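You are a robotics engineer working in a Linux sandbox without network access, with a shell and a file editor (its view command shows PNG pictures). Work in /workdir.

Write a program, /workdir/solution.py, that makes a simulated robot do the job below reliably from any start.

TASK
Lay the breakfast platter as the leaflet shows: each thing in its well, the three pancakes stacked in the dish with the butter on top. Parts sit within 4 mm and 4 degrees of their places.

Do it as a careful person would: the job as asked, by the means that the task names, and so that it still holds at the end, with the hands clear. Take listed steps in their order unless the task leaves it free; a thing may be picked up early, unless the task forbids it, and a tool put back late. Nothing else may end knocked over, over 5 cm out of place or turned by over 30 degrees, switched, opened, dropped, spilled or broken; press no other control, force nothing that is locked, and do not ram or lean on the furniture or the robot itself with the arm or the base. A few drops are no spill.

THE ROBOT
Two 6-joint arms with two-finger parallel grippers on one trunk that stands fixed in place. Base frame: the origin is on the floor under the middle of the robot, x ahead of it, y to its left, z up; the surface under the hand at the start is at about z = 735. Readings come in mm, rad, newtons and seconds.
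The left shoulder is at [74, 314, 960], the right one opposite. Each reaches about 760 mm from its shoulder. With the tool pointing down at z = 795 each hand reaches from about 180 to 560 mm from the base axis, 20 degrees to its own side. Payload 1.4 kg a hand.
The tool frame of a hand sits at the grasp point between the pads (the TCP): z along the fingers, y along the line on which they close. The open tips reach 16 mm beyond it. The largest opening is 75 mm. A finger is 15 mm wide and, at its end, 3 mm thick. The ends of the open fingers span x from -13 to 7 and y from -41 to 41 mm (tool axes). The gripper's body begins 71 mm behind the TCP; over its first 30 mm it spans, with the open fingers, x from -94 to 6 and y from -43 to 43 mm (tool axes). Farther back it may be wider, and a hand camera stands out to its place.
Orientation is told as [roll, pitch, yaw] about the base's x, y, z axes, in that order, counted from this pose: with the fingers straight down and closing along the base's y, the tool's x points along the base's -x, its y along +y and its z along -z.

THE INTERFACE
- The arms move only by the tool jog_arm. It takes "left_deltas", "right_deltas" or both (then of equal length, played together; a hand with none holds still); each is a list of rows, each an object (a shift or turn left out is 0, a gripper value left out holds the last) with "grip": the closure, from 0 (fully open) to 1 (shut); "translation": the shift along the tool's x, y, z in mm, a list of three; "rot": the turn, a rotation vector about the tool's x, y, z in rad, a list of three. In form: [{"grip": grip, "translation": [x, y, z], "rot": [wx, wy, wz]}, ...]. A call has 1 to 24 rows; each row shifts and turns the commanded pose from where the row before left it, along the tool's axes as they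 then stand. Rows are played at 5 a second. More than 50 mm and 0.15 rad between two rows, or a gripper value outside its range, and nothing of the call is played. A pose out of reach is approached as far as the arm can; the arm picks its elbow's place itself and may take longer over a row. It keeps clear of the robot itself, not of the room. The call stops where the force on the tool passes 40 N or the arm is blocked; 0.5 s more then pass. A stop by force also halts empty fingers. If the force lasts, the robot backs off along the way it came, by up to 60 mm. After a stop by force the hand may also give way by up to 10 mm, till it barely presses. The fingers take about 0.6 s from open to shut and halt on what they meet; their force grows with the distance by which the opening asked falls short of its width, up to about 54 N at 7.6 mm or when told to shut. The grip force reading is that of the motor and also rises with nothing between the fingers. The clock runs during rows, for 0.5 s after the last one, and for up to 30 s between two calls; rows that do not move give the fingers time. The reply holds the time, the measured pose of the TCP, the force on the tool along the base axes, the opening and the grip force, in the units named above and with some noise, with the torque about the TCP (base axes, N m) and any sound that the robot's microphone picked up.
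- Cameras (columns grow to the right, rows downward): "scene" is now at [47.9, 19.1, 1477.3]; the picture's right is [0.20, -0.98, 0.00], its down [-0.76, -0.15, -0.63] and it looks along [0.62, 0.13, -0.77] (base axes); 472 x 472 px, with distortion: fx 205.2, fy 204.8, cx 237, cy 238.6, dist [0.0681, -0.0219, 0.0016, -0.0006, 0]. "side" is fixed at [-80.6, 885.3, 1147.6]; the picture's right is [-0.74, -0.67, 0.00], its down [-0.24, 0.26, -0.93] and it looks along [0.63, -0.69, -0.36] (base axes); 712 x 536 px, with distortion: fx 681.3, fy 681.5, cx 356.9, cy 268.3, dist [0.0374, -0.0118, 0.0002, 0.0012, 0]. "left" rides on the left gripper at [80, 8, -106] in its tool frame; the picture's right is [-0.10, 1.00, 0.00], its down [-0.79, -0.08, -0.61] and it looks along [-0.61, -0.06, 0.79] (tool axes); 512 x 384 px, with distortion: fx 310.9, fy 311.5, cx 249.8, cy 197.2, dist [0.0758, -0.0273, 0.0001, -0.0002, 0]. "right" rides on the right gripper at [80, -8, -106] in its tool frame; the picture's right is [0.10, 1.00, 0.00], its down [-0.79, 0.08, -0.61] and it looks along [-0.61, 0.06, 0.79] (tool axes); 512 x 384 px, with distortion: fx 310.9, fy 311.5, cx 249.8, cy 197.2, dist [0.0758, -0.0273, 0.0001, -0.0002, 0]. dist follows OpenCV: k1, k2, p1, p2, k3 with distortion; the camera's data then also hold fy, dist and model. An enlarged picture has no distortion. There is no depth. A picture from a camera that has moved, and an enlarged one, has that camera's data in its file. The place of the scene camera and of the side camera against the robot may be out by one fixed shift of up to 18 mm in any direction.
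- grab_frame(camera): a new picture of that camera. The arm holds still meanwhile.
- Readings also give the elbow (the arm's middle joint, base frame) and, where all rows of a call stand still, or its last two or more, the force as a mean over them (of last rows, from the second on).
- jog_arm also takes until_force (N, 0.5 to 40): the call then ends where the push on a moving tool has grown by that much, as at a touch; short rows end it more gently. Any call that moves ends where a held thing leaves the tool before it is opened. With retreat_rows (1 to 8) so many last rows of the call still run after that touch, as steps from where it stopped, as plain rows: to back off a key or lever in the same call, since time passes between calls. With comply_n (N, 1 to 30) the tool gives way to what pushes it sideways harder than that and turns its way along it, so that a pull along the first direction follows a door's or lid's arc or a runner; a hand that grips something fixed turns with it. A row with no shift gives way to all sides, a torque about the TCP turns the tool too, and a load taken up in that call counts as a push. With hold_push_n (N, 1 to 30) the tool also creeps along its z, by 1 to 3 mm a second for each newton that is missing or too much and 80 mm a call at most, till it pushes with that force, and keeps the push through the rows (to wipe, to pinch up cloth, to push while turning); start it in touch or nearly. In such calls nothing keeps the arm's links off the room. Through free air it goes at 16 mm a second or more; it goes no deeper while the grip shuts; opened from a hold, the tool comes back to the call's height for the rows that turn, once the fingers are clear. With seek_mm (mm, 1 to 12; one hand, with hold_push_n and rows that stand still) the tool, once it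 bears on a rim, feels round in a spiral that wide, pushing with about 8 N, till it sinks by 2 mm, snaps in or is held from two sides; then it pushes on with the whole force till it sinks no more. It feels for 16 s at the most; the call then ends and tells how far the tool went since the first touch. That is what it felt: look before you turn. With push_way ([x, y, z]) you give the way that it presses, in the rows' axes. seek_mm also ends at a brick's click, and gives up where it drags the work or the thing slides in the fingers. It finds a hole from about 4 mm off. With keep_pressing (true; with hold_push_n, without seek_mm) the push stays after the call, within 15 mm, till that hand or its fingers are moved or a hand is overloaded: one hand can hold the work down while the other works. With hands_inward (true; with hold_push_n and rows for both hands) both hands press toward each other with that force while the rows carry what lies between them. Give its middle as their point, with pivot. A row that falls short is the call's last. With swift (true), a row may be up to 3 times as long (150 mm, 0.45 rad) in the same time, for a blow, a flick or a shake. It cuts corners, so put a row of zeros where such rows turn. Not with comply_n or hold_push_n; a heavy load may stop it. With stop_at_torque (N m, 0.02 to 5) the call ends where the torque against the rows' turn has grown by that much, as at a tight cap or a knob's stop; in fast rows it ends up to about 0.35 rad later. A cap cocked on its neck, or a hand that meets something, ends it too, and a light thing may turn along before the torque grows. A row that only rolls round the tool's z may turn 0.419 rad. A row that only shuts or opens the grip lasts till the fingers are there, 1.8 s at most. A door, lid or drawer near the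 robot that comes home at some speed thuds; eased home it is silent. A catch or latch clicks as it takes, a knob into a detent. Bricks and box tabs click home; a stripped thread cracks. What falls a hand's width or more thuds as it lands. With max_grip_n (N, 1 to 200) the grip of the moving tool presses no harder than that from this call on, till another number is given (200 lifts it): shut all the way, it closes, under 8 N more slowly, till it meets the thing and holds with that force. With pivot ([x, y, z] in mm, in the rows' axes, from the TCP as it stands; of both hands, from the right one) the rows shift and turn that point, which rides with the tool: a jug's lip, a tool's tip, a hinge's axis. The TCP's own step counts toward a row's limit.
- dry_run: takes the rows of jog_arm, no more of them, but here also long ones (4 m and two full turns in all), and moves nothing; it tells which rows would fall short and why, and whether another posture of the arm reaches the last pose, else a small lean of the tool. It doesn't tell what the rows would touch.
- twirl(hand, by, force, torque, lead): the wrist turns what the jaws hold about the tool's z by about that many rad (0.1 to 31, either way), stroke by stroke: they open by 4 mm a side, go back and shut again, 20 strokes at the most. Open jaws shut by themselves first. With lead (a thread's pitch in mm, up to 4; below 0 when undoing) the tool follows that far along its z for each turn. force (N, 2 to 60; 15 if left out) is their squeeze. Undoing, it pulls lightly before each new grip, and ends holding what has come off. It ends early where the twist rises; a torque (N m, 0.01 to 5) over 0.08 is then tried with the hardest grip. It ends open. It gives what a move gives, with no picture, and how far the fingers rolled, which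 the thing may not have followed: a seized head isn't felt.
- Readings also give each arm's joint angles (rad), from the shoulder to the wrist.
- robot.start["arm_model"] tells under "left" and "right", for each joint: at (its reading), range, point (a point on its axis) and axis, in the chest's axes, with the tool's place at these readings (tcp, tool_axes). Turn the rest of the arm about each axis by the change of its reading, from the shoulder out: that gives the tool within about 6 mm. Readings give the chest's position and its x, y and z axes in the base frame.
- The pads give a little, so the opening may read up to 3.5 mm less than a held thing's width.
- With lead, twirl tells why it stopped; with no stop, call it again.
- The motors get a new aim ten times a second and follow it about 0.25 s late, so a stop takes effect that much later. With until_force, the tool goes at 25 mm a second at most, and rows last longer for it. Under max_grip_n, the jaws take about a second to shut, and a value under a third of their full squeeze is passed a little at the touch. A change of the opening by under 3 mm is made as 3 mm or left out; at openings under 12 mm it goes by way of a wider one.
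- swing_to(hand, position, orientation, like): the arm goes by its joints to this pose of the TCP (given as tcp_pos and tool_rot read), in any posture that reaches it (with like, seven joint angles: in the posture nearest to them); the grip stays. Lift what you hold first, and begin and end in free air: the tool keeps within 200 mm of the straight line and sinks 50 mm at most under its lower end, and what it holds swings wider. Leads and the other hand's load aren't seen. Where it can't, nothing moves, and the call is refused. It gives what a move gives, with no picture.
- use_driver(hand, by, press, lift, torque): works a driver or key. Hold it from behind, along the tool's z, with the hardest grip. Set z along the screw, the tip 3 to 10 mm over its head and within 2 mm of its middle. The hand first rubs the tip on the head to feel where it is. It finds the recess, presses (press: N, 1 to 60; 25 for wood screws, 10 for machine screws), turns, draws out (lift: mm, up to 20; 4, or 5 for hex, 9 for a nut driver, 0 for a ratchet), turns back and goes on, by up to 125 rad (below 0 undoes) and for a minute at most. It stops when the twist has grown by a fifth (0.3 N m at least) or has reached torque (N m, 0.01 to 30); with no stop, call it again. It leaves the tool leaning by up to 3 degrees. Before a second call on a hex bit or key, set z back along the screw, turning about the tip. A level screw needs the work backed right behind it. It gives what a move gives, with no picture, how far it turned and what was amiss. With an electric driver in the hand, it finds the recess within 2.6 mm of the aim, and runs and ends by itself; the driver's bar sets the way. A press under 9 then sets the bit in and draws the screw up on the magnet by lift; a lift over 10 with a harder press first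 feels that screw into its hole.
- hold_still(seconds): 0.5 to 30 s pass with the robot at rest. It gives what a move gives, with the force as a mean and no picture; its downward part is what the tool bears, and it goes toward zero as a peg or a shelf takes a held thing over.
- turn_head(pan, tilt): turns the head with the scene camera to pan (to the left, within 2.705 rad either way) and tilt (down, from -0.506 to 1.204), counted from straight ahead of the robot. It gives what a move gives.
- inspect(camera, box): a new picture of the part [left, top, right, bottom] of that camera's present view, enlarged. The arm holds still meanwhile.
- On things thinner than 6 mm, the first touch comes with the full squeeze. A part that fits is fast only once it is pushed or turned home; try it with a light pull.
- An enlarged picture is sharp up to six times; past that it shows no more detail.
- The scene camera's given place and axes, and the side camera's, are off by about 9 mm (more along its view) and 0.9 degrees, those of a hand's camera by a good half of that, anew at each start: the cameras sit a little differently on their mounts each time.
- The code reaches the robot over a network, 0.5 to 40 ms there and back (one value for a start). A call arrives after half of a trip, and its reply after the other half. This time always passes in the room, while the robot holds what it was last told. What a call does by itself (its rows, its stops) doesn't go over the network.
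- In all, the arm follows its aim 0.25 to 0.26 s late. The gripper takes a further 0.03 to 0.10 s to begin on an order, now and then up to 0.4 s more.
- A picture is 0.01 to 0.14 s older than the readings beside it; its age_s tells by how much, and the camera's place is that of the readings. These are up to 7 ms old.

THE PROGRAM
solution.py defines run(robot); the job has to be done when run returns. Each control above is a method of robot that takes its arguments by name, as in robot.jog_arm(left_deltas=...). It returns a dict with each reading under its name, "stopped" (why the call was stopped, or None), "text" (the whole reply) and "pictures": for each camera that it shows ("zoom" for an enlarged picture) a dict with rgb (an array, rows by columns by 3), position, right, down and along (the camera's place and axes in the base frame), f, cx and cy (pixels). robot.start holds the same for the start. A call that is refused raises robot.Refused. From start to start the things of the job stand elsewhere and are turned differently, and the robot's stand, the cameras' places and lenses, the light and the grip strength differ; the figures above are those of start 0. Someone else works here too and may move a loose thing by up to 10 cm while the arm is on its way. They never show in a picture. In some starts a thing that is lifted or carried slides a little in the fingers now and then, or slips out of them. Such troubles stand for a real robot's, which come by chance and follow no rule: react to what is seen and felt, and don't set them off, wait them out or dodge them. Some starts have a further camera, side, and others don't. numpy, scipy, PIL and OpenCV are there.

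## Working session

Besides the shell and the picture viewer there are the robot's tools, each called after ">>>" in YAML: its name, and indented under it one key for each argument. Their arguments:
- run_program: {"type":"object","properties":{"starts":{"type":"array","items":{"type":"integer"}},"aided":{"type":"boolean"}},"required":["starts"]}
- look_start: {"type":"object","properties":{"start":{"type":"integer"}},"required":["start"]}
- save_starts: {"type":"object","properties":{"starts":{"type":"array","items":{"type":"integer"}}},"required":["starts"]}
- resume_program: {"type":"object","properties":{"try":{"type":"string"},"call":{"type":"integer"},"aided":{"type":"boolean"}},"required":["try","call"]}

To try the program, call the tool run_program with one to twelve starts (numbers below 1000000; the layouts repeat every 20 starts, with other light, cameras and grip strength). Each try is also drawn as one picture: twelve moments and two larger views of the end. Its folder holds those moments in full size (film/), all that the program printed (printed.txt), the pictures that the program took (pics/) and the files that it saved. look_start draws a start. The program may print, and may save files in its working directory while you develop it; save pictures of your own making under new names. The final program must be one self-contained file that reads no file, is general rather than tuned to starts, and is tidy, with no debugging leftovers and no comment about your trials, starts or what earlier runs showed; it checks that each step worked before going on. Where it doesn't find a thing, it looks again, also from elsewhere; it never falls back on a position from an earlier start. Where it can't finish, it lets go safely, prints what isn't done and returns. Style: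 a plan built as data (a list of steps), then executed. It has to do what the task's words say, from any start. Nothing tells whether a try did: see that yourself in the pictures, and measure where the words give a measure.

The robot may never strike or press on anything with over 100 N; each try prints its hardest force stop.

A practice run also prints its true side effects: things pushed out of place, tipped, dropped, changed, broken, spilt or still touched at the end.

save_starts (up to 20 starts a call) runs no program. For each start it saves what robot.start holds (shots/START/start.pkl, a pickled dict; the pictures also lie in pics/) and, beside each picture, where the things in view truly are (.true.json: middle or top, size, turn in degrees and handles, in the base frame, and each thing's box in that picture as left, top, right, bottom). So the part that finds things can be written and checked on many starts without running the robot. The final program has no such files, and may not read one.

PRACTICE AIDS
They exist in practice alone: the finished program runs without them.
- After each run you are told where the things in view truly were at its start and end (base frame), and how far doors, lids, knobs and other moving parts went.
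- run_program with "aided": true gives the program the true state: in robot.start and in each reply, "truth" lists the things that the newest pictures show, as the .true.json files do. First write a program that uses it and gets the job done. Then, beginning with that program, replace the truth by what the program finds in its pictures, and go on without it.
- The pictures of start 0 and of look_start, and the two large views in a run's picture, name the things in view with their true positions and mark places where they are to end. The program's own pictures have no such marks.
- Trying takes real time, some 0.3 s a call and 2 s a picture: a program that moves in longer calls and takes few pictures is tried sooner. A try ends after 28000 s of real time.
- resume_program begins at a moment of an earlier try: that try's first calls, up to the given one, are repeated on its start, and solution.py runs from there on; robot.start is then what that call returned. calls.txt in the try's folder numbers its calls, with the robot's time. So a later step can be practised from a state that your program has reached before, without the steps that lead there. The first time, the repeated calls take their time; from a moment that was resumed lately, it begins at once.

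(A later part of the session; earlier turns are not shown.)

```bash
cd /workdir; cat dev/src/k_plan.py; sed -n 1,290p dev/src/l_job.py
```

```text
# ---------------------------------------------------------------- the plan

@dataclass(eq=False)
class Step:
    """Put a thing of this kind over the middle of a well or slot."""
    kind: str
    well: str
    height: float = 0.          # of its bottom above the well's floor
    sinks: float = 0.           # how far it goes into a close fit
    let_go: float = 0.          # how far above its place it is let go; below zero, it is pressed home
    attitude: np.ndarray = field(default_factory=lambda: np.eye(3))
    thing: Thing = None
    leeway: float = 2.4         # mm and degrees; it grows with each try
    tries: int = 0              # how many are left
    dead_ends: int = 0          # how often in a row no move was found

    @property
    def seat(self):
        """The thing's place in the platter's frame."""
        x, y = {**ROUND_WELLS, **SLOTS}[self.well][:2]
        return pose(self.attitude, (x, y, self.height - WELL_DEPTH - (SHAPES[self.kind].vertices @ self.attitude[2]).min()))


PLAN = [
    Step('dish', 'dish', sinks=WELL_DEPTH, let_go=-.5),
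    Step('pancake', 'dish', 6),
    Step('pancake', 'dish', 30),
    Step('pancake', 'dish', 54),
    Step('butter', 'dish', 77.7),
    Step('egg cup', 'egg cup', sinks=WELL_DEPTH, let_go=-.5),
    Step('cruet', 'cruet', sinks=WELL_DEPTH, let_go=-.5),
    Step('pot', 'pot', sinks=WELL_DEPTH, let_go=-.5),
    Step('egg', 'egg cup', 28.2, let_go=-1.5),
    Step('lid', 'pot', 33.8, sinks=6, let_go=-.5),
    Step('cup', 'cup', sinks=WELL_DEPTH, let_go=-.5, attitude=rot_z(-np.pi / 2)),
    Step('napkin', 'napkin', sinks=WELL_DEPTH, attitude=rot_y(np.pi / 2)),
    Step('spoon', 'spoon', sinks=WELL_DEPTH, let_go=1),
    Step('fork', 'fork', sinks=WELL_DEPTH, let_go=1),
]


# ---------------------------------------------------------------- doing the job

HEAD_TILT = 1.05
LEFT_KINDS = ('dish', 'pancake', 'butter', 'egg cup', 'egg')    # for these, a search by hand begins on the left
ROUNDS, TRIES = 3, 14
MOST_LEEWAY = 3.7       # mm and degrees
# Where to try for a close fit, in mm along and across the fingers' pads; there is a new look before each round.
PECKS = ([(0, 0), (0, 0)], [(0, 0), (1.5, 0), (-1.5, 0)], [(0, 0), (0, 1.5), (0, -1.5)],
         [(2, 2), (-2, -2), (-2, 2), (2, -2), (0, 0)])
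PADS = np.array([0, 0, 8.])


class Job:
    def __init__(self, robot):
        self.robot, self.world, self.head = robot, None, np.eye(4)
        self.arms = {hand: Arm(robot, hand) for hand in SIDES}
        self.models = {hand: arm.model for hand, arm in self.arms.items()}
        self.steps = [replace(step) for step in PLAN]

    # -- getting ready

    def park(self, arm):
        if not arm.parked:
            side = SIDES[arm.hand]
            T = arm.model.base() @ pose(rot_z(.9 * side) @ DOWN, (220, 540 * side, 980))
            if self.world is None:
                arm.follow([crossing(arm.model, arm.tool, T, False)])
            else:
                arm.travel(T, Room(self.world), margin=25)
            arm.parked = True

    def use(self, hand):
        """Hand out an arm, with the other one out of its way."""
        self.park(next(arm for arm in self.arms.values() if arm.hand != hand))
        return self.arms[hand]

    def overview(self):
        """The whole table in one sharp picture from the head."""
        for arm in self.arms.values():
            self.park(arm)
        lens = self.robot.start['pictures']['scene']
        size = int(.62 * lens['f'])
        corners = [(int(lens['cx'] + i * (size - 4)), int(lens['cy'] + .42 * lens['f'] - j * (size - 4)))
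                   for j in (1, 1.6) for i in (-1.5, -.5, .5)]
        view = mosaic([View(self.robot.inspect(camera='scene', box=[u, v, u + size, v + size])['pictures']['zoom'], 'scene')
                       for u, v in corners])
        view.pose, view.slack = self.head @ view.told, 1.5
        return view

    def prepare(self):
        self.robot.turn_head(pan=0., tilt=HEAD_TILT)
        for _ in range(3):
            view = self.overview()
            fit = fit_platter(view, search_platter(view, pose(p=(430, 0, PLATTER_TOP)), 200, 15 * DEG), (6, 4, 3, 2, 1.5, 1, 1))
            if fit.match[0] > .7:
                break
        else:
            raise Trouble('the platter is not to be seen')
        centre = view.on_plane(view.project(fit.pose[:3, 3]), PLATTER_TOP)
        self.world = world = World(pose(rot_z(heading(fit.pose)), centre))
        self.head = world.platter @ inverse(fit.pose)
        view.pose = self.head @ view.told
        world.slab.pose = shifted(world.slab.pose, view.pose[:3, 3] - view.told[:3, 3])
        world.wood['scene'] = wood_tone(view, world.platter)
        world.find_boards(view)
        world.find_leaflet(view)
        world.things = sorted((Thing(step.kind) for step in self.steps), key=lambda thing: list(LOOKS).index(thing.kind))
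        for thing in world.things:
            self.spot(thing, view)
        world.find_clutter(view)
        for hand in SIDES:
            self.calibrate(self.use(hand))
        world.slab.pose = pose(p=SLAB_CENTRE + np.mean([model.values[0, :3] for model in self.models.values()], 0))
        for thing in world.things:
            if thing.pose is None:
                with suppress(Trouble):
                    self.find(thing)

    def calibrate(self, arm, count=10):
        """Learn the arm's errors from pictures of the platter, taken in postures as unlike as can be."""
        world, room = self.world, Room(self.world)
        spots = apply(world.platter, np.array([(0., 0, 0), (-40, 90, 0), (-40, -90, 0), (40, 90, 0), (40, -90, 0)]))
        options = [viewpoints(arm.model, room, spot, 265, tilts((0, 1), (18, 6), (36, 10)), 45) for spot in spots]
        T, q, cost = (np.concatenate(column) for column in zip(*options))
        q, novelty, waiting, tones = q * (2, 1.5, 1, 1, 1.5, .7), 2 - cost + T[:, 2, 2] * -.1, [], []
        for _ in range(count + 6):
            chosen = novelty.argmax()
            novelty = np.minimum(novelty, np.linalg.norm(q - q[chosen], axis=1) - .3 * cost)
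            novelty[chosen] = -np.inf
            arm.travel(T[chosen], room, FULL_OPENING, 45)
            waiting.append((arm.look(), arm.joints, arm.aim - arm.joints))
            for sighting in waiting[::-1]:
                view, joints, drive = sighting
                view.pose = arm.model.tool(joints, drive) @ arm.model.mount()
                view.blockers = []
                fit = fit_platter(view, search_platter(view, world.platter, 60, 9 * DEG), (8, 6, 5, 4, 3, 2, 1.5, 1, .7))
                if fit.match[0] < .75 or fit.sight[0] < .2:
                    break
                waiting.pop()
                tones.append(wood_tone(view, fit.pose))
                log('cal', arm.hand, fit.pose[:3, 3] - world.platter[:3, 3])
                lever = np.eye(6)
                lever[:3, 3:] = np.cross(np.eye(3), view.pose[:3, 3] - fit.pose[:3, 3])
                arm.model.learn(joints, drive, world.platter @ inverse(fit.pose) @ view.pose, lever.T @ fit.information @ lever)
            if len(tones) >= count:
                break
        if len(tones) < 5:
            raise Trouble(f'the {arm.hand} camera does not make out the platter')
        world.wood[arm.hand] = np.median(tones, 0)

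    # -- finding and measuring

    def spot(self, thing, view):
        """Search a picture for a lost thing."""
        world = self.world
        world.mark_wells(view)
        fit = world.search(thing, view)
        if fit is not None and fit.grade > .3:
            fit = world.refine(thing, fit.pose, [view])
        log('spot', thing.kind, fit)
        far = view.camera == 'scene'
        if fit is not None and fit.grade > (FOUND if far else CLEAR):
            view.slack = 2.
            thing.pose, thing.views = fit.pose, [view]
            thing.mirages += [fit.pose[:3, 3]] * far
            if world.near_seat(thing, fit.pose):
                with suppress(Trouble):
                    self.study(thing)

    def survey(self):
        """See from the head whether all is where it is thought to be; look closer at what is not, and search for what is lost."""
        world, view = self.world, self.overview()
        fit = self.platter_in(view)
        if fit is not None:
            self.follow_platter(fit.pose)
            view.pose = world.platter @ inverse(fit.pose) @ view.pose
        world.mark_wells(view)
        steady = []
        for thing in sorted(world.others(), key=lambda thing: -thing.pose[2, 3]):
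            before = thing.pose
            if not any(other in steady for other in world.upon(thing)) and not world.confirms(thing, view):
                with suppress(Trouble):
                    thing.views = []
                    self.study(thing)
            if thing.pose is not None and np.linalg.norm((thing.pose - before)[:3, 3]) < 3:
                steady.append(thing)
        for thing in world.things:
            if thing.pose is None:
                self.spot(thing, view)

    def find(self, thing):
        """Look for a lost thing from the head, then with the hands' cameras, nearest to where it last was first."""
        self.survey()
        x, y = self.world.platter[:2, 3]
        spots = [np.array([max(x + dx, 200), y + dy, BOARD_TOP]) for dx in (-170, 10, 170) for dy in range(-450, 451, 180)]
        origin = np.array([0, y + (400 if thing.kind in LEFT_KINDS else -400), 0])
        if thing.last_seen is not None:
            origin = thing.last_seen
            spots.append(origin)
        for spot in sorted(spots, key=lambda spot: np.linalg.norm((spot - origin)[:2])):
            if thing.pose is None:
                with suppress(Trouble):
                    self.spot(thing, self.look_at(np.r_[spot[:2], BOARD_TOP], 300))
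        if thing.pose is None:
            thing.mirages = []
            raise Hopeless(f'the {thing.kind} is nowhere to be seen')

    def look_at(self, point, distance, thing=None, unlike=()):
        """A hand's picture of a point or a thing: from above, or from a direction unlike those of some earlier pictures."""
        world, room, best = self.world, Room(self.world), (np.inf,)
        leans = np.array(tilts((0, 1), (15, 6), (30, 10), (45, 12), (58, 14)))
        ways = leans[:, :, 2]
        costs = 3 * (np.max([(ways @ unit(view.pose[:3, 3] - point)) ** 2 for view in unlike], 0) if unlike else 1 - ways[:, 2])
        if thing is not None:
            surface = apply(thing.pose, thing.shape.points[:60])
            costs += [-6 * unhidden(eye, surface, world.hiding(eye, point, thing.shape.radius, thing)).mean()
                      for eye in point + distance * ways]
        for hand, arm in self.arms.items():
            T, _, cost = viewpoints(arm.model, room, point, distance, leans)
            cost += .6 * arm.parked + costs[(((T @ arm.model.mount())[:, :3, 3] - point) @ ways.T).argmax(1)]
            if len(cost) and cost.min() < best[0]:
                best = (cost.min(), hand, T[cost.argmin()])
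        if not np.isfinite(best[0]):
            raise Trouble('no camera can get there')
        arm = self.use(best[1])
        arm.travel(best[2], room, FULL_OPENING)
        view = arm.look()
        self.anchor(arm, view)
        return view

    def platter_in(self, view):
        """The fit of the platter in a picture; None if too little of it shows."""
        world, reaches = self.world, (5, 4, 3, 2, 1.5, 1, .7)
        hiding = view.blockers + [thing.triangles() for thing in world.others() if world.on_platter(thing.pose, 60)]
        if view.sees(apply(world.platter, PLATTER_EDGES[0]), hiding).sum() < 30:
            return None
        fit = fit_platter(view, world.platter, reaches, hiding, lambda T: pull_toward(T, world.platter, 2.5, .25 * DEG))
        if fit.match[0] > .55:
            return fit
        start = search_platter(view, world.platter, 110, 21 * DEG)
        other = fit_platter(view, start, reaches, view.blockers, lambda T: pull_toward(T, start, 3, .6 * DEG))
        log('platter?', fit.match, other.match, (other.pose - world.platter)[:3, 3])
        return other if other.match[0] > .7 else None

    def follow_platter(self, T):
        change = twist_between(self.world.platter, T, T[:3, 3])
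        log('anchor', change[:3], change[3:] / DEG)
        if np.linalg.norm(change[:2]) > 5 or abs(change[5]) > 1.2 * DEG:
            self.world.move_platter(T)

    def anchor(self, arm, view):
        """Where a hand's picture shows the platter, let that correct the hand's pose, or the platter's if it has moved."""
        fit = self.platter_in(view)
        if fit is not None:
            self.follow_platter(fit.pose)
            correction = self.world.platter @ inverse(fit.pose)
            arm.offset, view.pose = correction @ arm.offset, correction @ view.pose
            view.blockers = [apply(correction, triangles) for triangles in view.blockers]
            if arm.load is not None:
                arm.load.pose = arm.tool @ arm.held

    def measure(self, thing, view):
        """Bring a thing's pose up to date with a hand's picture of it."""
        world = self.world
        world.mark_wells(view)
        fit = world.locate(thing, view)
        if fit.sight[0] < .2:
            return
        views = thing.views[-2:] + [view]
        joint = world.refine(thing, fit.pose, views)
        if len(views) > 1 and (joint.match[-1] < fit.match[0] - .15 or min(joint.match) < .4):
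            views = [view]
            joint = world.refine(thing, fit.pose, views)
        log('measure', thing, joint)
        if fit.grade < .4 or max(fit.grade, joint.grade) < world.least_grade(thing, joint.pose):
            log('missing', thing, fit)
            world.miss(thing)
            raise Trouble(f'the {thing.kind} is not where it was')
        view.slack = .5 if world.on_platter(joint.pose) else 1.5
        thing.pose, thing.views, thing.hidden = joint.pose, views, False

    def study(self, thing):
        """Measure a thing from two sides; it takes three to tell which way an egg points."""
        distance = 140 + 2 * max(thing.shape.radius / 1.5, 25)
        for _ in range(3):
            if sum(view.camera != 'scene' for view in thing.views) < (3 if thing.kind == 'egg' else 2):
                self.measure(thing, self.look_at(thing.pose[:3, 3], distance, thing, thing.views))

    def measure_held(self, arm, view):
        """Measure how the load sits in the fingers."""
        world, thing, tool, expected = self.world, arm.load, arm.tool, arm.load.pose
        pads, axes = apply(tool, PADS), tool[:3, :3]
        shape = thing.shape.squeezed(arm.held[1, :3], min((arm.opening + 1) / 56, 1)) if thing.kind in SQUASH else thing.shape
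        world.mark_wells(view)

        def fit_from(start, give):
            def prior(T):
                leeway = np.array([1.5 * give, .8, .8 * give, DEG, 2.5 * DEG * give, DEG])
                weights, lever = np.kron(np.eye(2), axes.T) / leeway[:, None], np.eye(6)
                lever[:3, 3:] = np.cross(np.eye(3), T[:3, 3] - pads)
                return weights @ lever, weights @ twist_between(T, start, pads)
            return world.fit(thing, start, [view], (4, 3, 2, 1.5, 1, 1), prior, shape, fussy=.15)

        def between_pads(T):
            x, y, z = apply(inverse(tool) @ T, shape.points).T
            return ((np.abs(x) < 6) & (np.abs(y) > arm.opening / 2 - 1.5) & (np.abs(z) < 14)).any()

        def evidence(fit):
            uv = view.project(outline(shape, fit.pose, view, view.blockers, 400)[0])
            return fit.contrast * len(np.unique(uv // 6, axis=0)) ** .6 * fit.colour ** .3
        fit = fit_from(expected, .8)
        if fit.merit < 1.2 and thing.kind not in RIVALS:
            slips = [twisted(expected, np.r_[-z * UP, axes[:, 1] * a * DEG], pads)
                     for z in range(0, 29, 5) for a in range(-24, 25, 12)]
            others = [fit_from(T, 2.) for T in slips if between_pads(T)]
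            other = max((other for other in others if between_pads(other.pose)), key=evidence, default=fit)
            fit = other if evidence(other) > 1.22 * evidence(fit) else fit
        log('held', thing, fit, twist_between(expected, fit.pose, pads)[:3] @ axes, twist_between(expected, fit.pose, pads)[3:] @ axes / DEG)
        if fit.grade > .3:
            thing.pose, arm.held = fit.pose, inverse(tool) @ fit.pose

    # -- moving things

    def below(self, step):
        """The step whose thing this step's thing rests on, if any."""
        earlier = [other for other in self.steps[:self.steps.index(step)] if other.well == step.well]
        return earlier[-1] if earlier else None
```

```bash
cd /workdir; ls -d tries/* 2>/dev/null | tail -20; ls | head -50; cat dev/replay.py | head -60; cat dev/seq.py
```

```text
dev
pics
runs
shots
solution.py
start0
"""python replay.py RUNDIR [ncalls]: run the present code on the logged replies"""
import sys,pickle,cv2,os,glob
sys.path.insert(0,'/workdir')
class Stop(BaseException): pass
class Fake:
    class Refused(Exception): pass
    def __init__(s,d,n=10**9):
        s.start,s.calls=pickle.load(open(glob.glob(f'/workdir/runs/{d}*')[0]+'/calls.pkl','rb')); s.i=0; s.n=min(n,len(s.calls))
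    def __getattr__(s,name):
        def call(**k):
            if s.i>=s.n: raise Stop()
            n,k0,r=s.calls[s.i]
            if n!=name: print('DIVERGED at',s.i,n,name); raise Stop()
            s.i+=1
            if 'refused' in r: raise s.Refused(r['refused'])
            return dict(r,pictures={c:dict(p,rgb=cv2.imdecode(p['rgb'],1)) for c,p in r['pictures'].items()})
        return call
def replay(d,n=10**9,own=True):
    """returns (module namespace, dict of frames' locals by function name)"""
    src=open(glob.glob(f'/workdir/runs/{d}*')[0]+'/solution.py' if own else '/workdir/solution.py').read()
    import types; S=types.ModuleType('S'); sys.modules['S']=S; exec(compile(src,'S','exec'),S.__dict__); S.REPLAY=True; fr={}
    try: S.run(Fake(d,n))
    except Stop as e:
        tb=e.__traceback__
        while tb: fr[tb.tb_frame.f_code.co_name]=tb.tb_frame.f_locals; tb=tb.tb_next
    return S,fr
if __name__=='__main__':
    S,fr=replay(sys.argv[1],int(sys.argv[2]) if len(sys.argv)>2 else 10**9,False); print('\n'.join(S.LINES))
import sys,glob,json,numpy as np,cv2
from PIL import Image,ImageDraw
import sol as S
d=glob.glob(f'/workdir/runs/{sys.argv[1]}*')[0]; tiles=[]
def view(p):
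    return S.View(dict(json.load(open(p[:-4]+'.json')),rgb=np.array(Image.open(p).convert('RGB'))),'scene')
ps=sorted(glob.glob(d+'/pics/*_zoom.png'),key=lambda p:int(p.split('/')[-1].split('_')[0]))
groups=[ps[i:i+6] for i in range(0,len(ps),6)]
print(len(groups),[g[0].split('/')[-1].split('_')[0] for g in groups])
T=None
for g in groups[int(sys.argv[2]):int(sys.argv[3])]:
    v=S.mosaic([view(p) for p in g])
    if T is None: T=S.search_platter(v,S.pose(p=(430,0,750.)),200,.26)
    c=v.project(T[:3,3]+(0,0,25)); w=int(300/v.mm_per_pixel(T[:3,3])); h=int(w*.55)
    im=Image.fromarray(v.rgb.clip(0,255).astype(np.uint8)).crop((int(c[0]-w),int(c[1]-h),int(c[0]+w),int(c[1]+h))).resize((480,264),Image.LANCZOS)
    ImageDraw.Draw(im).text((3,3),g[0].split('/')[-1],fill='yellow'); tiles.append(im)
n=3; sh=Image.new('RGB',(480*n,264*((len(tiles)+n-1)//n)))
for i,t in enumerate(tiles): sh.paste(t,(480*(i%n),264*(i//n)))
sh.save(f'/workdir/pics/seq.png')
```

```bash
cd /workdir; d=$(ls -d runs/053_start149*); echo $d; ls $d; cat $d/printed.txt; tail -3 $d/calls.txt | cut -c1-200; cd dev; python seq.py 053_start149 0 12
```

```text
runs/053_start149
calls.txt
film
film.png
pics
printed.txt
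solution.py
egg: the right arm stopped: stopped in row 7 (right hand): the held thing left the tool; the commanded pose is now the measured one
egg cup: the egg is not where it was
egg cup: no way to move the egg cup
egg cup: no way to move the egg cup
egg cup: no way to move the egg cup
egg cup: no way to move the egg cup
egg cup: the egg cup is not where it was
egg cup: the egg cup is not where it was
egg cup: the egg cup is not where it was
egg cup: the egg cup is not where it was
egg cup: no way to move the egg cup
egg cup: no way to move the egg cup
egg cup: no way to move the egg cup
egg cup: the fingers did not close on the egg cup as expected
egg cup: no way to move the egg cup
egg cup: no way to move the egg cup
Not in its place: egg cup, egg
786 1747.8 s inspect
787 1747.8 s inspect
788 1747.8 s inspect
18 ['005', '401', '423', '437', '457', '616', '622', '650', '672', '699', '717', '729', '746', '752', '770', '825', '837', '843']
```

View /workdir/pics/seq.png

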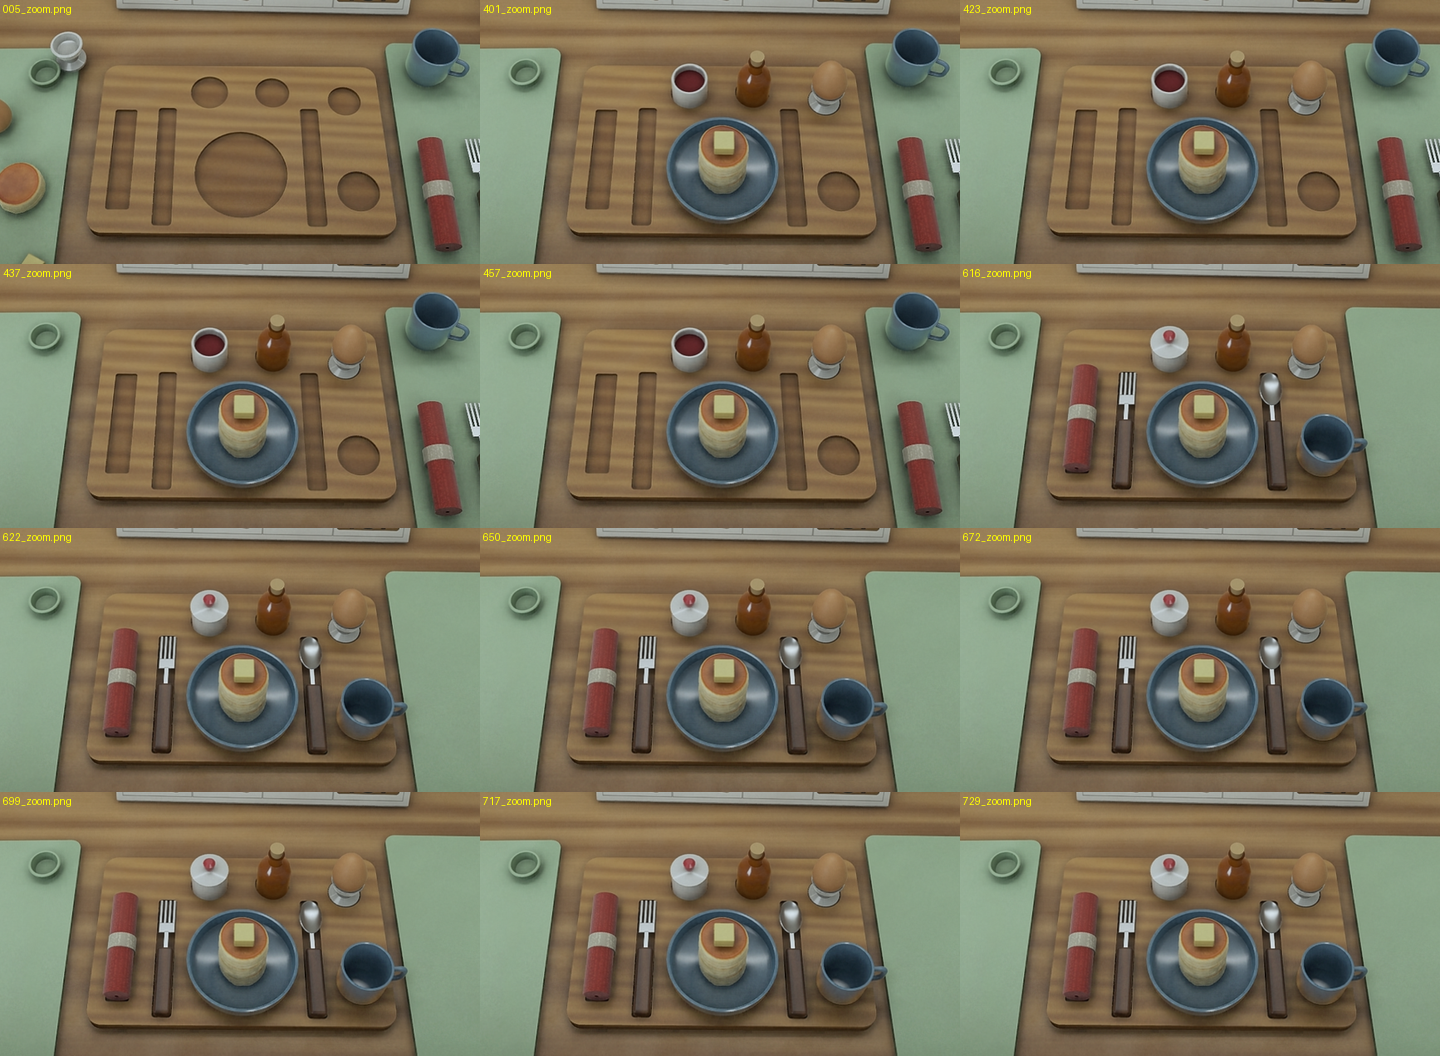

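```bash
cd /workdir/dev; cat src/j_arm.py; cat hook.py; cat edge.py
```

```text
# ---------------------------------------------------------------- moving an arm

FRICTION = np.array([.007, .0055, .012, .0135, .015, .0145])    # how far a moving joint trails its aim,
BURDEN = np.array([0, .0024, 0, 0, 0, 0])                       # how much more for each N m that it bears,
TAUT = np.array([.6, 0, 0, .25, .6, .6])                        # and the share of this that takes up its play at rest
RELUCTANCE = np.array([1.5, 1.2, 2., 1., .6, .7])               # against using each joint for a small correction
JOINT_SETS = np.array(list(product((0, 1), repeat=6)))
LIFTER = np.eye(6)[1]                                           # the joint that raises and lowers the whole arm


def reading(reply, hand):
    return pose(Rotation.from_euler('xyz', reply[hand + '_tool_rot']).as_matrix() @ DOWN, reply[hand + '_tcp_pos'])


def within(across, along, degrees):
    """A leeway for a twist: level and vertical shifts in mm, and turns."""
    return np.array([across, across, along] + [degrees * DEG] * 3)


def closure(opening):
    return float(np.clip(1 - opening / FULL_OPENING, 0, 1))


class Arm:
    """One arm. All poses that it takes and gives are true poses in the world's frame."""

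    def __init__(self, robot, hand):
        self.robot, self.hand = robot, hand
        self.command = reading(robot.start, hand)
        self.model = ArmModel(hand, inverse(self.command) @ View(robot.start['pictures'][hand], hand).told)
        self.offset = np.eye(4)         # a correction of the model that holds near the present pose
        self.in_step = True             # whether `command` is known to be the robot's own
        self.parked = False
        self.sag = np.zeros(6)          # how far the joints would rest from their aims if there were no friction
        self.way = np.zeros(6)          # the way in which each joint last moved
        self.load = self.held = None    # the thing in the hand, and its pose in the tool's frame
        self.load_width = 0.
        self.note(robot.start)

    def note(self, reply):
        self.reply, self.opening = reply, reply[self.hand + '_opening']
        self.joints = joints_for(self.hand, reading(reply, self.hand))[0]

    @property
    def aim(self):
        return joints_for(self.hand, self.command)[0]

    @property
    def q(self):
        """The joint readings, less the twist that the motors' effort puts into them."""
        return self.joints + self.model.bend(self.joints, self.aim - self.joints) - self.model.bend(self.joints)

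    @property
    def tool(self):
        return self.offset @ self.model.tool(self.joints, self.aim - self.joints)

    def near(self, T, angle, distance):
        return angle_between(self.tool, T) < angle and np.linalg.norm((T - self.tool)[:2, 3]) < distance

    # -- talking to the robot

    def jog(self, rows, **options):
        """Play rows; tell whether they were all in reach."""
        self.parked = False
        self.note(self.robot.jog_arm(**{self.hand + '_deltas': rows}, **options))
        stopped, text = self.reply['stopped'], self.reply['text']
        if self.load is not None and (self.opening < self.load_width / 2 - 2 or 'left the tool' in text):
            self.load.pose = self.tool @ self.held
            self.load.lose()
            self.load = self.held = None
            stopped = stopped or 'it lost its load'
        if self.reply['stopped'] or 'out of reach' in text:
            self.command, self.in_step = reading(self.reply, self.hand), bool(self.reply['stopped'])
            self.get_in_step()
        if stopped or 'leant on' in text:
            raise Trouble(f'the {self.hand} arm stopped: {stopped or "it touched something"}')
        return 'out of reach' not in text

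    def get_in_step(self):
        """Give the robot a fresh command, as its own is unknown after a row that fell short."""
        if not self.in_step:
            T = forward(self.hand, self.joints + self.sag)
            try:
                self.note(self.robot.swing_to(
                    hand=self.hand, position=T[:3, 3].tolist(), like=self.reply[self.hand + '_joint angles'],
                    orientation=Rotation.from_matrix(T[:3, :3] @ DOWN).as_euler('xyz').tolist()))
                self.command, self.in_step = T, True
            except self.robot.Refused:
                pass

    def play(self, aims, grip=None):
        """Give the motors one aim after another, a row for each unless the step is too long for one."""
        aims, reached = list(aims), True
        while aims:
            rows, waiting = [], len(aims)
            while aims and len(rows) < 24:
                step, change = inverse(self.command) @ forward(self.hand, aims[0]), aims[0] - self.aim
                size = max(np.linalg.norm(step[:3, 3]) / 40, np.linalg.norm(turn_of(step)) / .12, np.abs(change).max() / .2)
                parts = int(size) + 1
                T = forward(self.hand, self.aim + change / parts if parts > 1 else aims.pop(0))
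                step, self.command = inverse(self.command) @ T, T
                rows.append({'translation': step[:3, 3].tolist(), 'rot': turn_of(step).tolist()})
            if grip is not None:
                rows[0]['grip'], grip = grip, None
            reached = self.jog(rows)
            if len(aims) == waiting:
                raise Trouble(f'the {self.hand} arm gets no further')
        return reached

    # -- allowing for friction

    def lead(self, q, way):
        """How far the aims have to lead joints at q to move each one its way, or to leave it be."""
        return self.sag + np.where(way, way, TAUT * self.way) * (FRICTION + BURDEN * np.abs(gravity_torque(self.hand, q)))

    def drive(self, path, ways, grip=None):
        """Move the joints along a path, then ease off until friction holds them; tell whether it was all in reach."""
        aims = [q + self.lead(q, way) for q, way in zip(path, ways)]
        self.way = np.where(ways[-1], ways[-1], self.way)
        reached = self.play(aims + aims[-1:] * 2 + [path[-1] + self.lead(path[-1], np.zeros(6))], grip)
        self.get_in_step()
        return reached

    def learn_sag(self, change):
        self.sag = np.clip(self.sag + change, -.06, .06)

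    def follow(self, legs, pace=30., grip=None):
        """Go along legs of tool poses, at about `pace` mm a row."""
        path, ways = [self.q], [np.zeros(6)]
        for leg in legs:
            q = self.model.readings_for(inverse(self.offset) @ leg)
            length = np.maximum(np.linalg.norm(np.diff(leg[:, :3, 3], axis=0), axis=1), 270 * np.abs(np.diff(q, axis=0)).max(1))
            run = np.r_[0, np.cumsum(length)]
            if run[-1] < 1:
                continue
            at = np.linspace(0, run[-1], int(run[-1] / pace) + 2)
            q = np.stack([np.interp(at, run, column) for column in q.T], 1)
            for here, step in zip(q, np.gradient(q, axis=0)):
                path.append(here)
                ways.append(np.where(np.abs(step) > .0015, np.sign(step), ways[-1]))
        if self.drive(path[1:] or path, ways[1:] or ways, grip):
            self.learn_sag(.6 * (path[-1] - self.q) * np.abs(ways[-1]))

    def travel(self, T, room, opening=None, margin=16):
        """Go to a pose by way of free air, opening the fingers to a given width on the way."""
        self.offset = np.eye(4)
        load = None if self.load is None else apply(self.held, self.load.shape.points[:200])
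        legs = way_over(self.model, room, self.tool, within_reach(self.model, T), max(self.opening, opening or 0), load, margin)
        self.follow(legs, 36 if load is None else 28, None if opening is None else closure(opening))

    def go_straight(self, T, grip=None):
        start = self.tool
        step = twist_between(start, T, start[:3, 3])
        path = np.array([twisted(start, s * step, start[:3, 3]) for s in np.linspace(0, 1, 6)])
        self.follow([within_reach(self.model, path)], 10, grip)

    def rise(self, by):
        self.go_straight(shifted(self.tool, by * way_out(self.tool)))

    def miss(self, T, point):
        return twist_between(self.tool, T, apply(self.tool, point))

    def jacobian(self, point):
        """How each joint moves and turns a point in the tool's frame."""
        tool, pivots, axes = chain(self.hand, self.q)
        return np.c_[np.cross(axes, apply(tool, point) - pivots), axes].T

    def correction(self, T, point, leeway, reluctance):
        """Joint steps toward T. No joint goes just where it is told, so as few are used as will do."""
        J, miss = self.jacobian(point) / leeway[:, None], self.miss(T, point) / leeway
        used = J.T * JOINT_SETS[..., None]
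        steps = np.linalg.solve(used @ used.transpose(0, 2, 1) + 200 * np.eye(6), used @ miss[:, None])[..., 0]
        return steps[(((miss - steps @ J.T) ** 2 + 200 * steps ** 2).sum(1) + JOINT_SETS @ reluctance).argmin()]

    def settle(self, T, point, leeway, tries, hover=None):
        """Edge the tool toward T until a point in the tool's frame is near enough; return what that point still lacks.

        With `hover`, a least and a greatest height, stay that far short of T, so that the lifting joint alone can do the rest.
        """
        for attempt in range(tries + 1):
            step = self.correction(T, point, leeway * (1 + attempt / 14), RELUCTANCE - (3 * LIFTER if hover else 0))
            lack, lift = self.miss(T, point)[:3], self.jacobian(point)[:3, 1]
            if hover:
                lack -= lift * lack[2] / lift[2]
                step[1] = 0 if hover[0] < -lift[2] * step[1] < hover[1] else step[1] + np.mean(hover) / lift[2]
            goal, way = self.q + step, np.sign(step)
            if attempt == tries or not step.any() or not self.drive([goal] * 2, [way] * 2):
                break
            stuck = (goal - self.q) * way > np.abs(step) - .0012
            self.learn_sag(.5 * (goal - self.q) * np.abs(way) + .3 * stuck * (self.lead(goal, way) - self.sag) * np.abs(way))
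        log('settle', attempt, bool(hover), self.miss(T, point)[2])
        return lack

    def set_down(self, T, point):
        """Go the last few mm down to T, pressing gently on whatever comes first; return what the point still lacks."""
        lack = self.miss(T, point)[:3]
        for extra in (1.5, 3.5, 5):
            before, step = lack[2], LIFTER * (lack[2] - extra) / self.jacobian(point)[2, 1]
            self.drive([self.q + share * step for share in (.1, .4, .7, 1)], [LIFTER] * 4)
            lack = self.miss(T, point)[:3]
            if lack[2] > -1.2 or (extra > 1.5 and lack[2] < before + 1):
                break
        return lack

    # -- fingers and camera

    def shut(self, force):
        """Close the fingers until they stand still."""
        self.jog([{'grip': 1.}, {}], max_grip_n=force)
        for _ in range(4):
            before = self.opening
            self.jog([{}])
            if before - self.opening < .6:
                break
        self.load_width = self.opening

    def prime(self, aim, opening):
        """A gentle grip closes in steps: set the fingers near an opening, a whole number of steps from an aim, and return it."""
        opening = aim + GRIP_STEP * round((opening - aim) / GRIP_STEP)
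        self.jog([{'grip': closure(opening)}], max_grip_n=200)
        return opening

    def pinch(self, aim, force):
        """Close on a thing that one step too many would crush: to an aim just within it, and anew if the fingers hardly bear."""
        for attempt in range(10):
            with suppress(Trouble):     # so light a touch may be told as a load that was lost; the fingers' force decides
                self.jog([{'grip': closure(aim)}, {}, {}], max_grip_n=force)
            self.load_width = self.opening
            log('pinch', aim, self.opening, self.reply[self.hand + '_finger_force'])
            if self.reply[self.hand + '_finger_force'] > 1.5:
                return
            aim -= .7 * (attempt > 1)
            self.prime(aim, aim + 3 * GRIP_STEP)
        raise Trouble('the fingers find nothing to hold')

    def open_to(self, width):
        self.load = self.held = None
        self.jog([{'grip': closure(width)}, {}])

    def look(self):
        view = View(self.robot.grab_frame(camera=self.hand)['pictures'][self.hand], self.hand)
        view.pose = self.tool @ self.model.mount()
        view.blockers = [apply(self.tool, hand_triangles(self.opening))]
        view.slack = .3
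        if self.load is not None:
            self.load.pose = self.tool @ self.held
        return view


# ---- dev hook
import pickle, time, traceback, sys
np.set_printoptions(precision=1, suppress=True, linewidth=220)
CALLS = []; LINES = []; REPLAY = False
def fmt(a):
    if isinstance(a, Thing): return a.kind
    if isinstance(a, Fit): return 'p%s z%s g%.2f m%s s%s' % (a.pose[:3, 3], np.array2string(a.pose[:3, 2], precision=2), a.grade, ','.join('%.2f' % x for x in a.match), ','.join('%.2f' % x for x in a.sight))
    if isinstance(a, (float, np.floating)): return '%.2f' % a
    if isinstance(a, tuple): return ' '.join(map(fmt, a))
    return str(a)
def log(*a): LINES.append('[%d] ' % len(CALLS) + ' '.join(map(fmt, a)))
_print = print
def print(*a): log('PRINT', *a); _print(*a)
class Spy:
    def __init__(s, robot): s.r = robot; s.start = robot.start; s.Refused = robot.Refused
    def __getattr__(s, name):
        def call(**k):
            try: r = getattr(s.r, name)(**k)
            except s.r.Refused as e: CALLS.append((name, k, {'refused': str(e)})); raise
            d = dict(r); d['pictures'] = {c: dict(p, rgb=cv2.imencode('.png', np.ascontiguousarray(p['rgb']))[1]) for c, p in (r.get('pictures') or {}).items()}
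            CALLS.append((name, k, d)); return r
        return call
_run = run
def run(robot):
    t0 = time.time()
    try: _run(Spy(robot))
    except Exception: log(traceback.format_exc()); _print(traceback.format_exc()[-900:])
    log('end', 'real %.0f' % (time.time() - t0), 'MB', __import__('resource').getrusage(0).ru_maxrss // 1024)
    if not REPLAY:
        pickle.dump((dict(robot.start), CALLS), open('calls.pkl', 'wb')); open('log.txt', 'w').write('\n'.join(LINES) + '\n')

# ---- dev: lay the cutlery on its edge, and practise tipping it flat
def _truth(s, thing, tag):
    r = s.robot.grab_frame(camera='scene')
    t = [t for t in r.get('truth') or [] if thing.kind in t['name']]
    T = thing.pose
    _print(tag, thing.kind, (t[0]['centre'], t[0]['yaw'], t[0]['tilt']) if t else None, 'seen', None if T is None else (T[:3, 3], T[2, :3]))
    log('TRUTH', tag, thing.kind, (t[0]['centre'], t[0]['yaw'], t[0]['tilt']) if t else None, 'seen', None if T is None else (T[:3, 3], T[2, :3]))
def _lay(s):
    rng = np.random.default_rng(int(abs(s.robot.start['left_tcp_pos'][0] * 977)))
    for step in s.steps: s.assign(step)
    for i in range(16):
        if len(CALLS) > 520: break
        step = s.steps[-2 if i < 11 else -1]; thing = step.thing
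        try:
            if thing.pose is None: s.find(thing)
            move = s.approach(thing, s.steps[0]); origin = thing.pose
            if on_edge(thing.kind, thing.pose):
                _truth(s, thing, 'before')
                s.put(move, step, origin, s.pick(thing, move)); _truth(s, thing, 'tipped')
                continue
            s.pick(thing, move); arm = s.arms[move.hand]; room = Room(s.world, thing)
            places = resting_places(s.world, thing, room, spun([rot_x(rng.choice([-1, 1]) * 80 * DEG)], 12))
            for lift in range(10, 60, 4):
                T = np.array([shifted(P, lift * UP) for P, _ in places]) @ inverse(arm.held)
                q, cost = posture(arm.model, T); ok = np.isfinite(cost)
                ok[ok] = (room.hand_gap(arm.hand, q[ok], T[ok], 30, 4, True) > 5) & (trunk_gap(arm.hand, q[ok]) > 15)
                if ok.any(): break
            T = T[np.where(ok, cost + rng.uniform(0, 2, len(ok)), np.inf).argmin()]
            arm.travel(shifted(T, 30 * UP), room); arm.go_straight(T); arm.settle(T, PADS, within(2, 2, 3), 3)
            thing.pose = shifted(arm.tool @ arm.held, -lift * UP); arm.open_to(32); arm.go_straight(shifted(T, 80 * UP)); arm.open_to(75)
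            log('dropped', lift); thing.lose(); s.find(thing); _truth(s, thing, 'dropped')
        except Trouble as t: print(t); s.recover()
    s.steps = []
Job.lay = _lay
```

```bash
cd /workdir/dev; cat src/c_parts.py; cat drop2.py; cat spotdump.py; cat /tmp/bash_jobs.1000/9d8bc141b099/stdout | tail -30
```

```text
# Rows of (radius, z, colour up to the next row).
PROFILES = {
    'dish': [(0, 0, 'blue'), (54, 0, 'blue'), (54, 4.2, 'blue'), (64, 7.8, 'blue'), (66.1, 26, 'blue'), (64.8, 27, 'blue'),
             (62.5, 26, 'blue'), (60.6, 9.9, 'blue'), (53, 6, 'blue'), (0, 6, '')],
    'pancake': [(0, 0, 'crust'), (25.1, 0, 'crumb'), (27.6, 2.8, 'crumb'), (28.2, 7, 'crumb'), (28, 17, 'crumb'),
                (26.9, 21.5, 'crumb'), (25.6, 24, 'crust'), (0, 24, '')],
    'egg cup': [(0, 0, 'white'), (20, 0, 'white'), (20, 4.4, 'white'), (10.6, 10, 'white'), (10, 15.6, 'white'),
                (17.1, 25, 'white'), (21.1, 36.8, 'white'), (20, 38, 'white'), (17.8, 38, 'white'), (14, 26.5, 'white'),
                (0, 22, '')],
    'egg': [(21 * np.sin(a) * (1 + .21 * np.cos(a) - .03 * np.cos(a) ** 3), 27.1 * (1 - np.cos(a)), 'shell')
            for a in np.linspace(0, np.pi, 19)],
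    'cup': [(0, 0, 'blue'), (23.8, 0, 'blue'), (24, 4, 'blue'), (27.8, 9.9, 'blue'), (29.5, 57.8, 'blue'),
            (28.4, 58.8, 'blue'), (26.9, 57.8, 'blue'), (25, 9, 'blue'), (0, 9, '')],
    'cruet': [(0, 0, 'amber'), (20, 0, 'amber'), (20.9, 1, 'amber'), (20.8, 43.7, 'amber'), (17.9, 53, 'amber'),
              (13.7, 57.7, 'amber'), (8.7, 62.1, 'amber'), (8.8, 75.8, 'amber'), (9.9, 78, 'amber'), (7.1, 78, 'cork'),
              (8.6, 90, 'cork'), (0, 90, '')],
    'pot': [(0, 0, 'white'), (22, 0, 'white'), (23, 1.4, 'white'), (22.9, 39.9, 'white'), (19.4, 39.7, 'white'),
            (19.5, 29.8, 'jam'), (0, 29.8, '')],
    'lid': [(0, 0, 'white'), (17.7, 0, 'white'), (18, 6, 'white'), (24, 6, 'white'), (24.1, 8.8, 'white'), (5.4, 13.5, 'red'),
            (6.9, 19.6, 'red'), (7.4, 24.3, 'red'), (4.2, 27, 'red'), (0, 27, '')],
    'napkin': [(0, 0, 'red'), (15.45, 0, 'red'), (15.45, 55.4, 'band'), (16.3, 55.7, 'band'), (16.3, 74.3, 'band'),
               (15.45, 74.6, 'red'), (15.45, 130, 'red'), (0, 130, '')],
    'ring': [(0, 0, 'green'), (15, 0, 'green'), (18, 14, 'green'), (15.5, 14, 'green'), (13, 3, 'green'), (0, 3, '')],
}
# The rows of each profile that show as lines.
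CREASES = {'dish': (4, 6, 7), 'pancake': (1, 6), 'egg cup': (8, 9), 'cup': (4, 6), 'pot': (3, 4, 5), 'napkin': (3, 4),
           'cruet': (9,), 'ring': (3,)}
CUP_HANDLE = tube([(29, 48.7), (38, 48.8), (44.1, 46.1), (45.9, 39.1), (45, 29.2), (41.7, 23.9), (35.9, 22), (28, 19.9)],
                  2.9, 'blue')
HANDLE = bar(-75.5, 8, 19.2, 0, 15.8, 'handle', 3.3), bar(8, 32, 5.6, 6.4, 9.4, 'steel')        # of the fork and the spoon
HANDLE_MIDDLE = np.array([-34., 0, 0])
BOWL = (53.1, 0, 10.4), (23.1, 14.1, 4.8)
FORK_ROOT = bar(32.2, 44.2, 19.4, 6.4, 9.4, 'steel')
TINES = [bar(44.2, 76, 2.8, 6.4, 9.4, 'steel', y=y) for y in (-8.3, -2.75, 2.75, 8.3)]

SHAPES = {name: Shape(lathe(profile), creases=CREASES.get(name, ())) for name, profile in PROFILES.items()}
SHAPES['bare cup'] = SHAPES['cup']
SHAPES['cup'] = Shape(lathe(PROFILES['cup']), CUP_HANDLE, creases=CREASES['cup'])
SHAPES['butter'] = Shape(bar(-11.1, 11.1, 22.2, 0, 15.2, 'butter', 1.5))
SHAPES['spoon'] = Shape(*HANDLE, bowl(*BOWL, 'steel'))
SHAPES['spoon on edge'] = Shape(*HANDLE, bowl(*BOWL, 'green'))      # its bowl then mirrors what it lies on
SHAPES['fork'] = Shape(*HANDLE, FORK_ROOT, *TINES)
SHAPES['fork'].rough = Shape(*HANDLE, FORK_ROOT)
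SHAPES['slab'] = Shape(bar(-100, 155, 880, 0, 60, ''))      # the plate on which the arms stand

# Lightness, pinkness and yellowness against those of the platter's wood, and how much each varies.
COLOURS = {
    'wood': ((-.05, 0, -.01), (.3, .035, .08)), 'green': ((.19, -.16, -.35), (.35, .035, .05)),
    'amber': ((-.45, .01, .26), (.3, .08, .2)), 'band': ((.2, .01, -.35), (.25, .04, .05)),
    'blue': ((-.25, -.04, -.7), (.6, .06, .12)), 'butter': ((.28, -.15, -.09), (.3, .045, .1)),
    'cork': ((.14, -.045, -.1), (.3, .035, .07)), 'crumb': ((.1, -.08, -.13), (.28, .05, .1)),
    'crust': ((-.09, .07, .155), (.2, .05, .09)), 'handle': ((-.5, .06, -.22), (.25, .05, .07)),
    'jam': ((-.85, .6, -.11), (.35, .22, .13)), 'red': ((-.32, .41, -.13), (.28, .14, .13)),
    'shell': ((0, .015, .015), (.28, .03, .08)), 'steel': ((.2, .02, -.455), (.45, .035, .07)),
    'white': ((.28, .02, -.45), (.3, .035, .06)),
}

FLAT, ON_EDGE = [np.eye(3)], [rot_x(np.pi / 2)]
STANDING, TOPPLED = tilts((0, 1), (20, 6)), tilts((45, 8), (70, 12), (95, 14), (120, 10), (155, 6), (180, 1))
# For each kind, in the order of the search: the colour that it is sought by, its likely attitudes, and the less likely ones.
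LOOKS = {
    'dish': ('blue', tilts((0, 1), (10, 6)), tilts((20, 8), (40, 8))),
    'cup': ('blue', spun(FLAT, 18), spun([R @ rot_z(a) for R in (rot_x(.35), rot_x(np.pi / 2)) for a in around(6)], 10)),
    'napkin': ('red', spun([rot_y(np.pi / 2)], 24, np.pi), spun([rot_y(1.35)], 36) + FLAT),
    'pot': ('jam', STANDING, TOPPLED),
    'lid': ('red', STANDING, TOPPLED),
    'egg cup': ('white', STANDING, TOPPLED),
    'pancake': ('crust', STANDING, tilts((45, 8), (90, 12))),
    'butter': ('butter', spun(FLAT, 6, np.pi / 2),
               [T @ R for T in tilts((25, 6)) for R in spun(FLAT, 4, np.pi / 2)] + spun(ON_EDGE, 8, np.pi)),
    'spoon': ('handle', spun(FLAT, 48), spun(ON_EDGE, 48)),
    'fork': ('handle', spun(FLAT, 48), spun(ON_EDGE, 48)),
    'cruet': ('amber', STANDING + tilts((90, 24)), tilts((45, 10), (75, 18))),
    'egg': ('shell', tilts((0, 1), (45, 5), (95, 8)), tilts((135, 5), (180, 1))),
}
# Turns about a thing's own axes that change its outline little.
LOOKALIKES = {'egg': tilts((40, 6), (80, 8), (130, 6), (180, 1)), 'butter': tilts((18, 6))}
RIVALS = {'fork': 'spoon', 'spoon': 'fork'}                         # kinds that look much alike
BOXES = ('butter', 'fork', 'spoon')                                 # kinds that can rest on any of six faces
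BEARS = {'dish': set(LOOKS) - {'cup'}, 'pancake': {'butter'}}       # what is searched for on top of each kind
SQUASH = {'pancake': 17}                                            # how far soft food gives between the pads
BITES = {'butter': 1., 'pancake': 5.5}                              # how far the pads may press into food that keeps a dent


# ---- dev: practise recovery by letting go of one load over the stack
_travel = Arm.travel
_DROP = {}
_init = Job.__init__
def _ji(s, robot):
    _init(s, robot); Arm.job = s
    rng = np.random.default_rng(int(abs(robot.start['left_tcp_pos'][0] * 977 + robot.start['right_tcp_pos'][1] * 31)))
    if np.linalg.norm(np.array(robot.start['pictures']['left']['position']) - KEEP) > .5:
        a = rng.uniform(0, 2 * np.pi)
        _DROP[str(rng.choice(['egg cup', 'cruet', 'pot', 'pot', 'egg cup']))] = rng.uniform(22, 45) * np.array([np.cos(a), np.sin(a), 0])
Job.__init__ = _ji
def _dropping(s, T, room, opening=None, margin=16):
    if s.load is not None and s.load.kind in _DROP:
        thing, held = s.load, s.held
        at = apply(Arm.job.world.platter, np.array([-40, 0, 88 + 46 + thing.shape.height / 2]) + _DROP[thing.kind])
        goals = np.array([pose(rot_z(a) @ (T @ held)[:3, :3], at) for a in around(24)]) @ inverse(held)
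        cost = posture(s.model, goals)[1] + angle_between(goals, T)
        if np.isfinite(cost).any():
            _DROP.pop(thing.kind)
            _travel(s, goals[cost.argmin()], room); s.open_to(s.opening + 12)
            thing.pose = s.tool @ held; log('PRINT practice drop', thing.kind, thing.pose[:3, 3]); thing.lose()
            raise Trouble('practice drop')
    return _travel(s, T, room, opening, margin)
Arm.travel = _dropping
_work = Job.work_on
def _w(s, step):
    if len(CALLS) > CAP or (STOP_AT and step.kind == STOP_AT): raise Trouble('practice ends')
    return _work(s, step)
Job.work_on = _w
CAP, STOP_AT = 950, 'egg'
KEEP = np.array([248.8, 231.1, 1096.4])
import sys, pickle, copy, glob, types, numpy as np, io, contextlib
import sol as N
from replay import Fake, Stop
d=sys.argv[1]; kinds=sys.argv[2].split(',')
S=types.ModuleType('S'); sys.modules['S']=S; exec(compile(open(f'/workdir/runs/{d}/solution.py').read(),'S','exec'),S.__dict__); S.REPLAY=True
out=[]; f=S.Job.spot
def spot(s,thing,view):
    if thing.kind in kinds:
        tr=None
        for n,k,r in S.CALLS[::-1]:
            t=[t for t in r.get('truth') or [] if thing.kind in t['name']]
            if t: tr=t[0]; break
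        w,th,v=copy.deepcopy((s.world,thing,view)); w.__class__=N.World
        for t in w.things+w.fixtures+[w.slab]: t.__class__=N.Thing; t.views=[]
        v.__class__=N.View; out.append((len(S.CALLS),tr,w,th,v))
    return f(s,thing,view)
S.Job.spot=spot
with contextlib.redirect_stdout(io.StringIO()):
    try: S.run(Fake(d,int(sys.argv[3]) if len(sys.argv)>3 else 10**9))
    except Stop: pass
pickle.dump(out,open(f'/tmp/spots_{d}.pkl','wb')); print(d,len(out))
2
/dev/vda        252G   15G   67G  19% /
061_start145 15
061_start147 46
061_start142 61
061_start143 79
```

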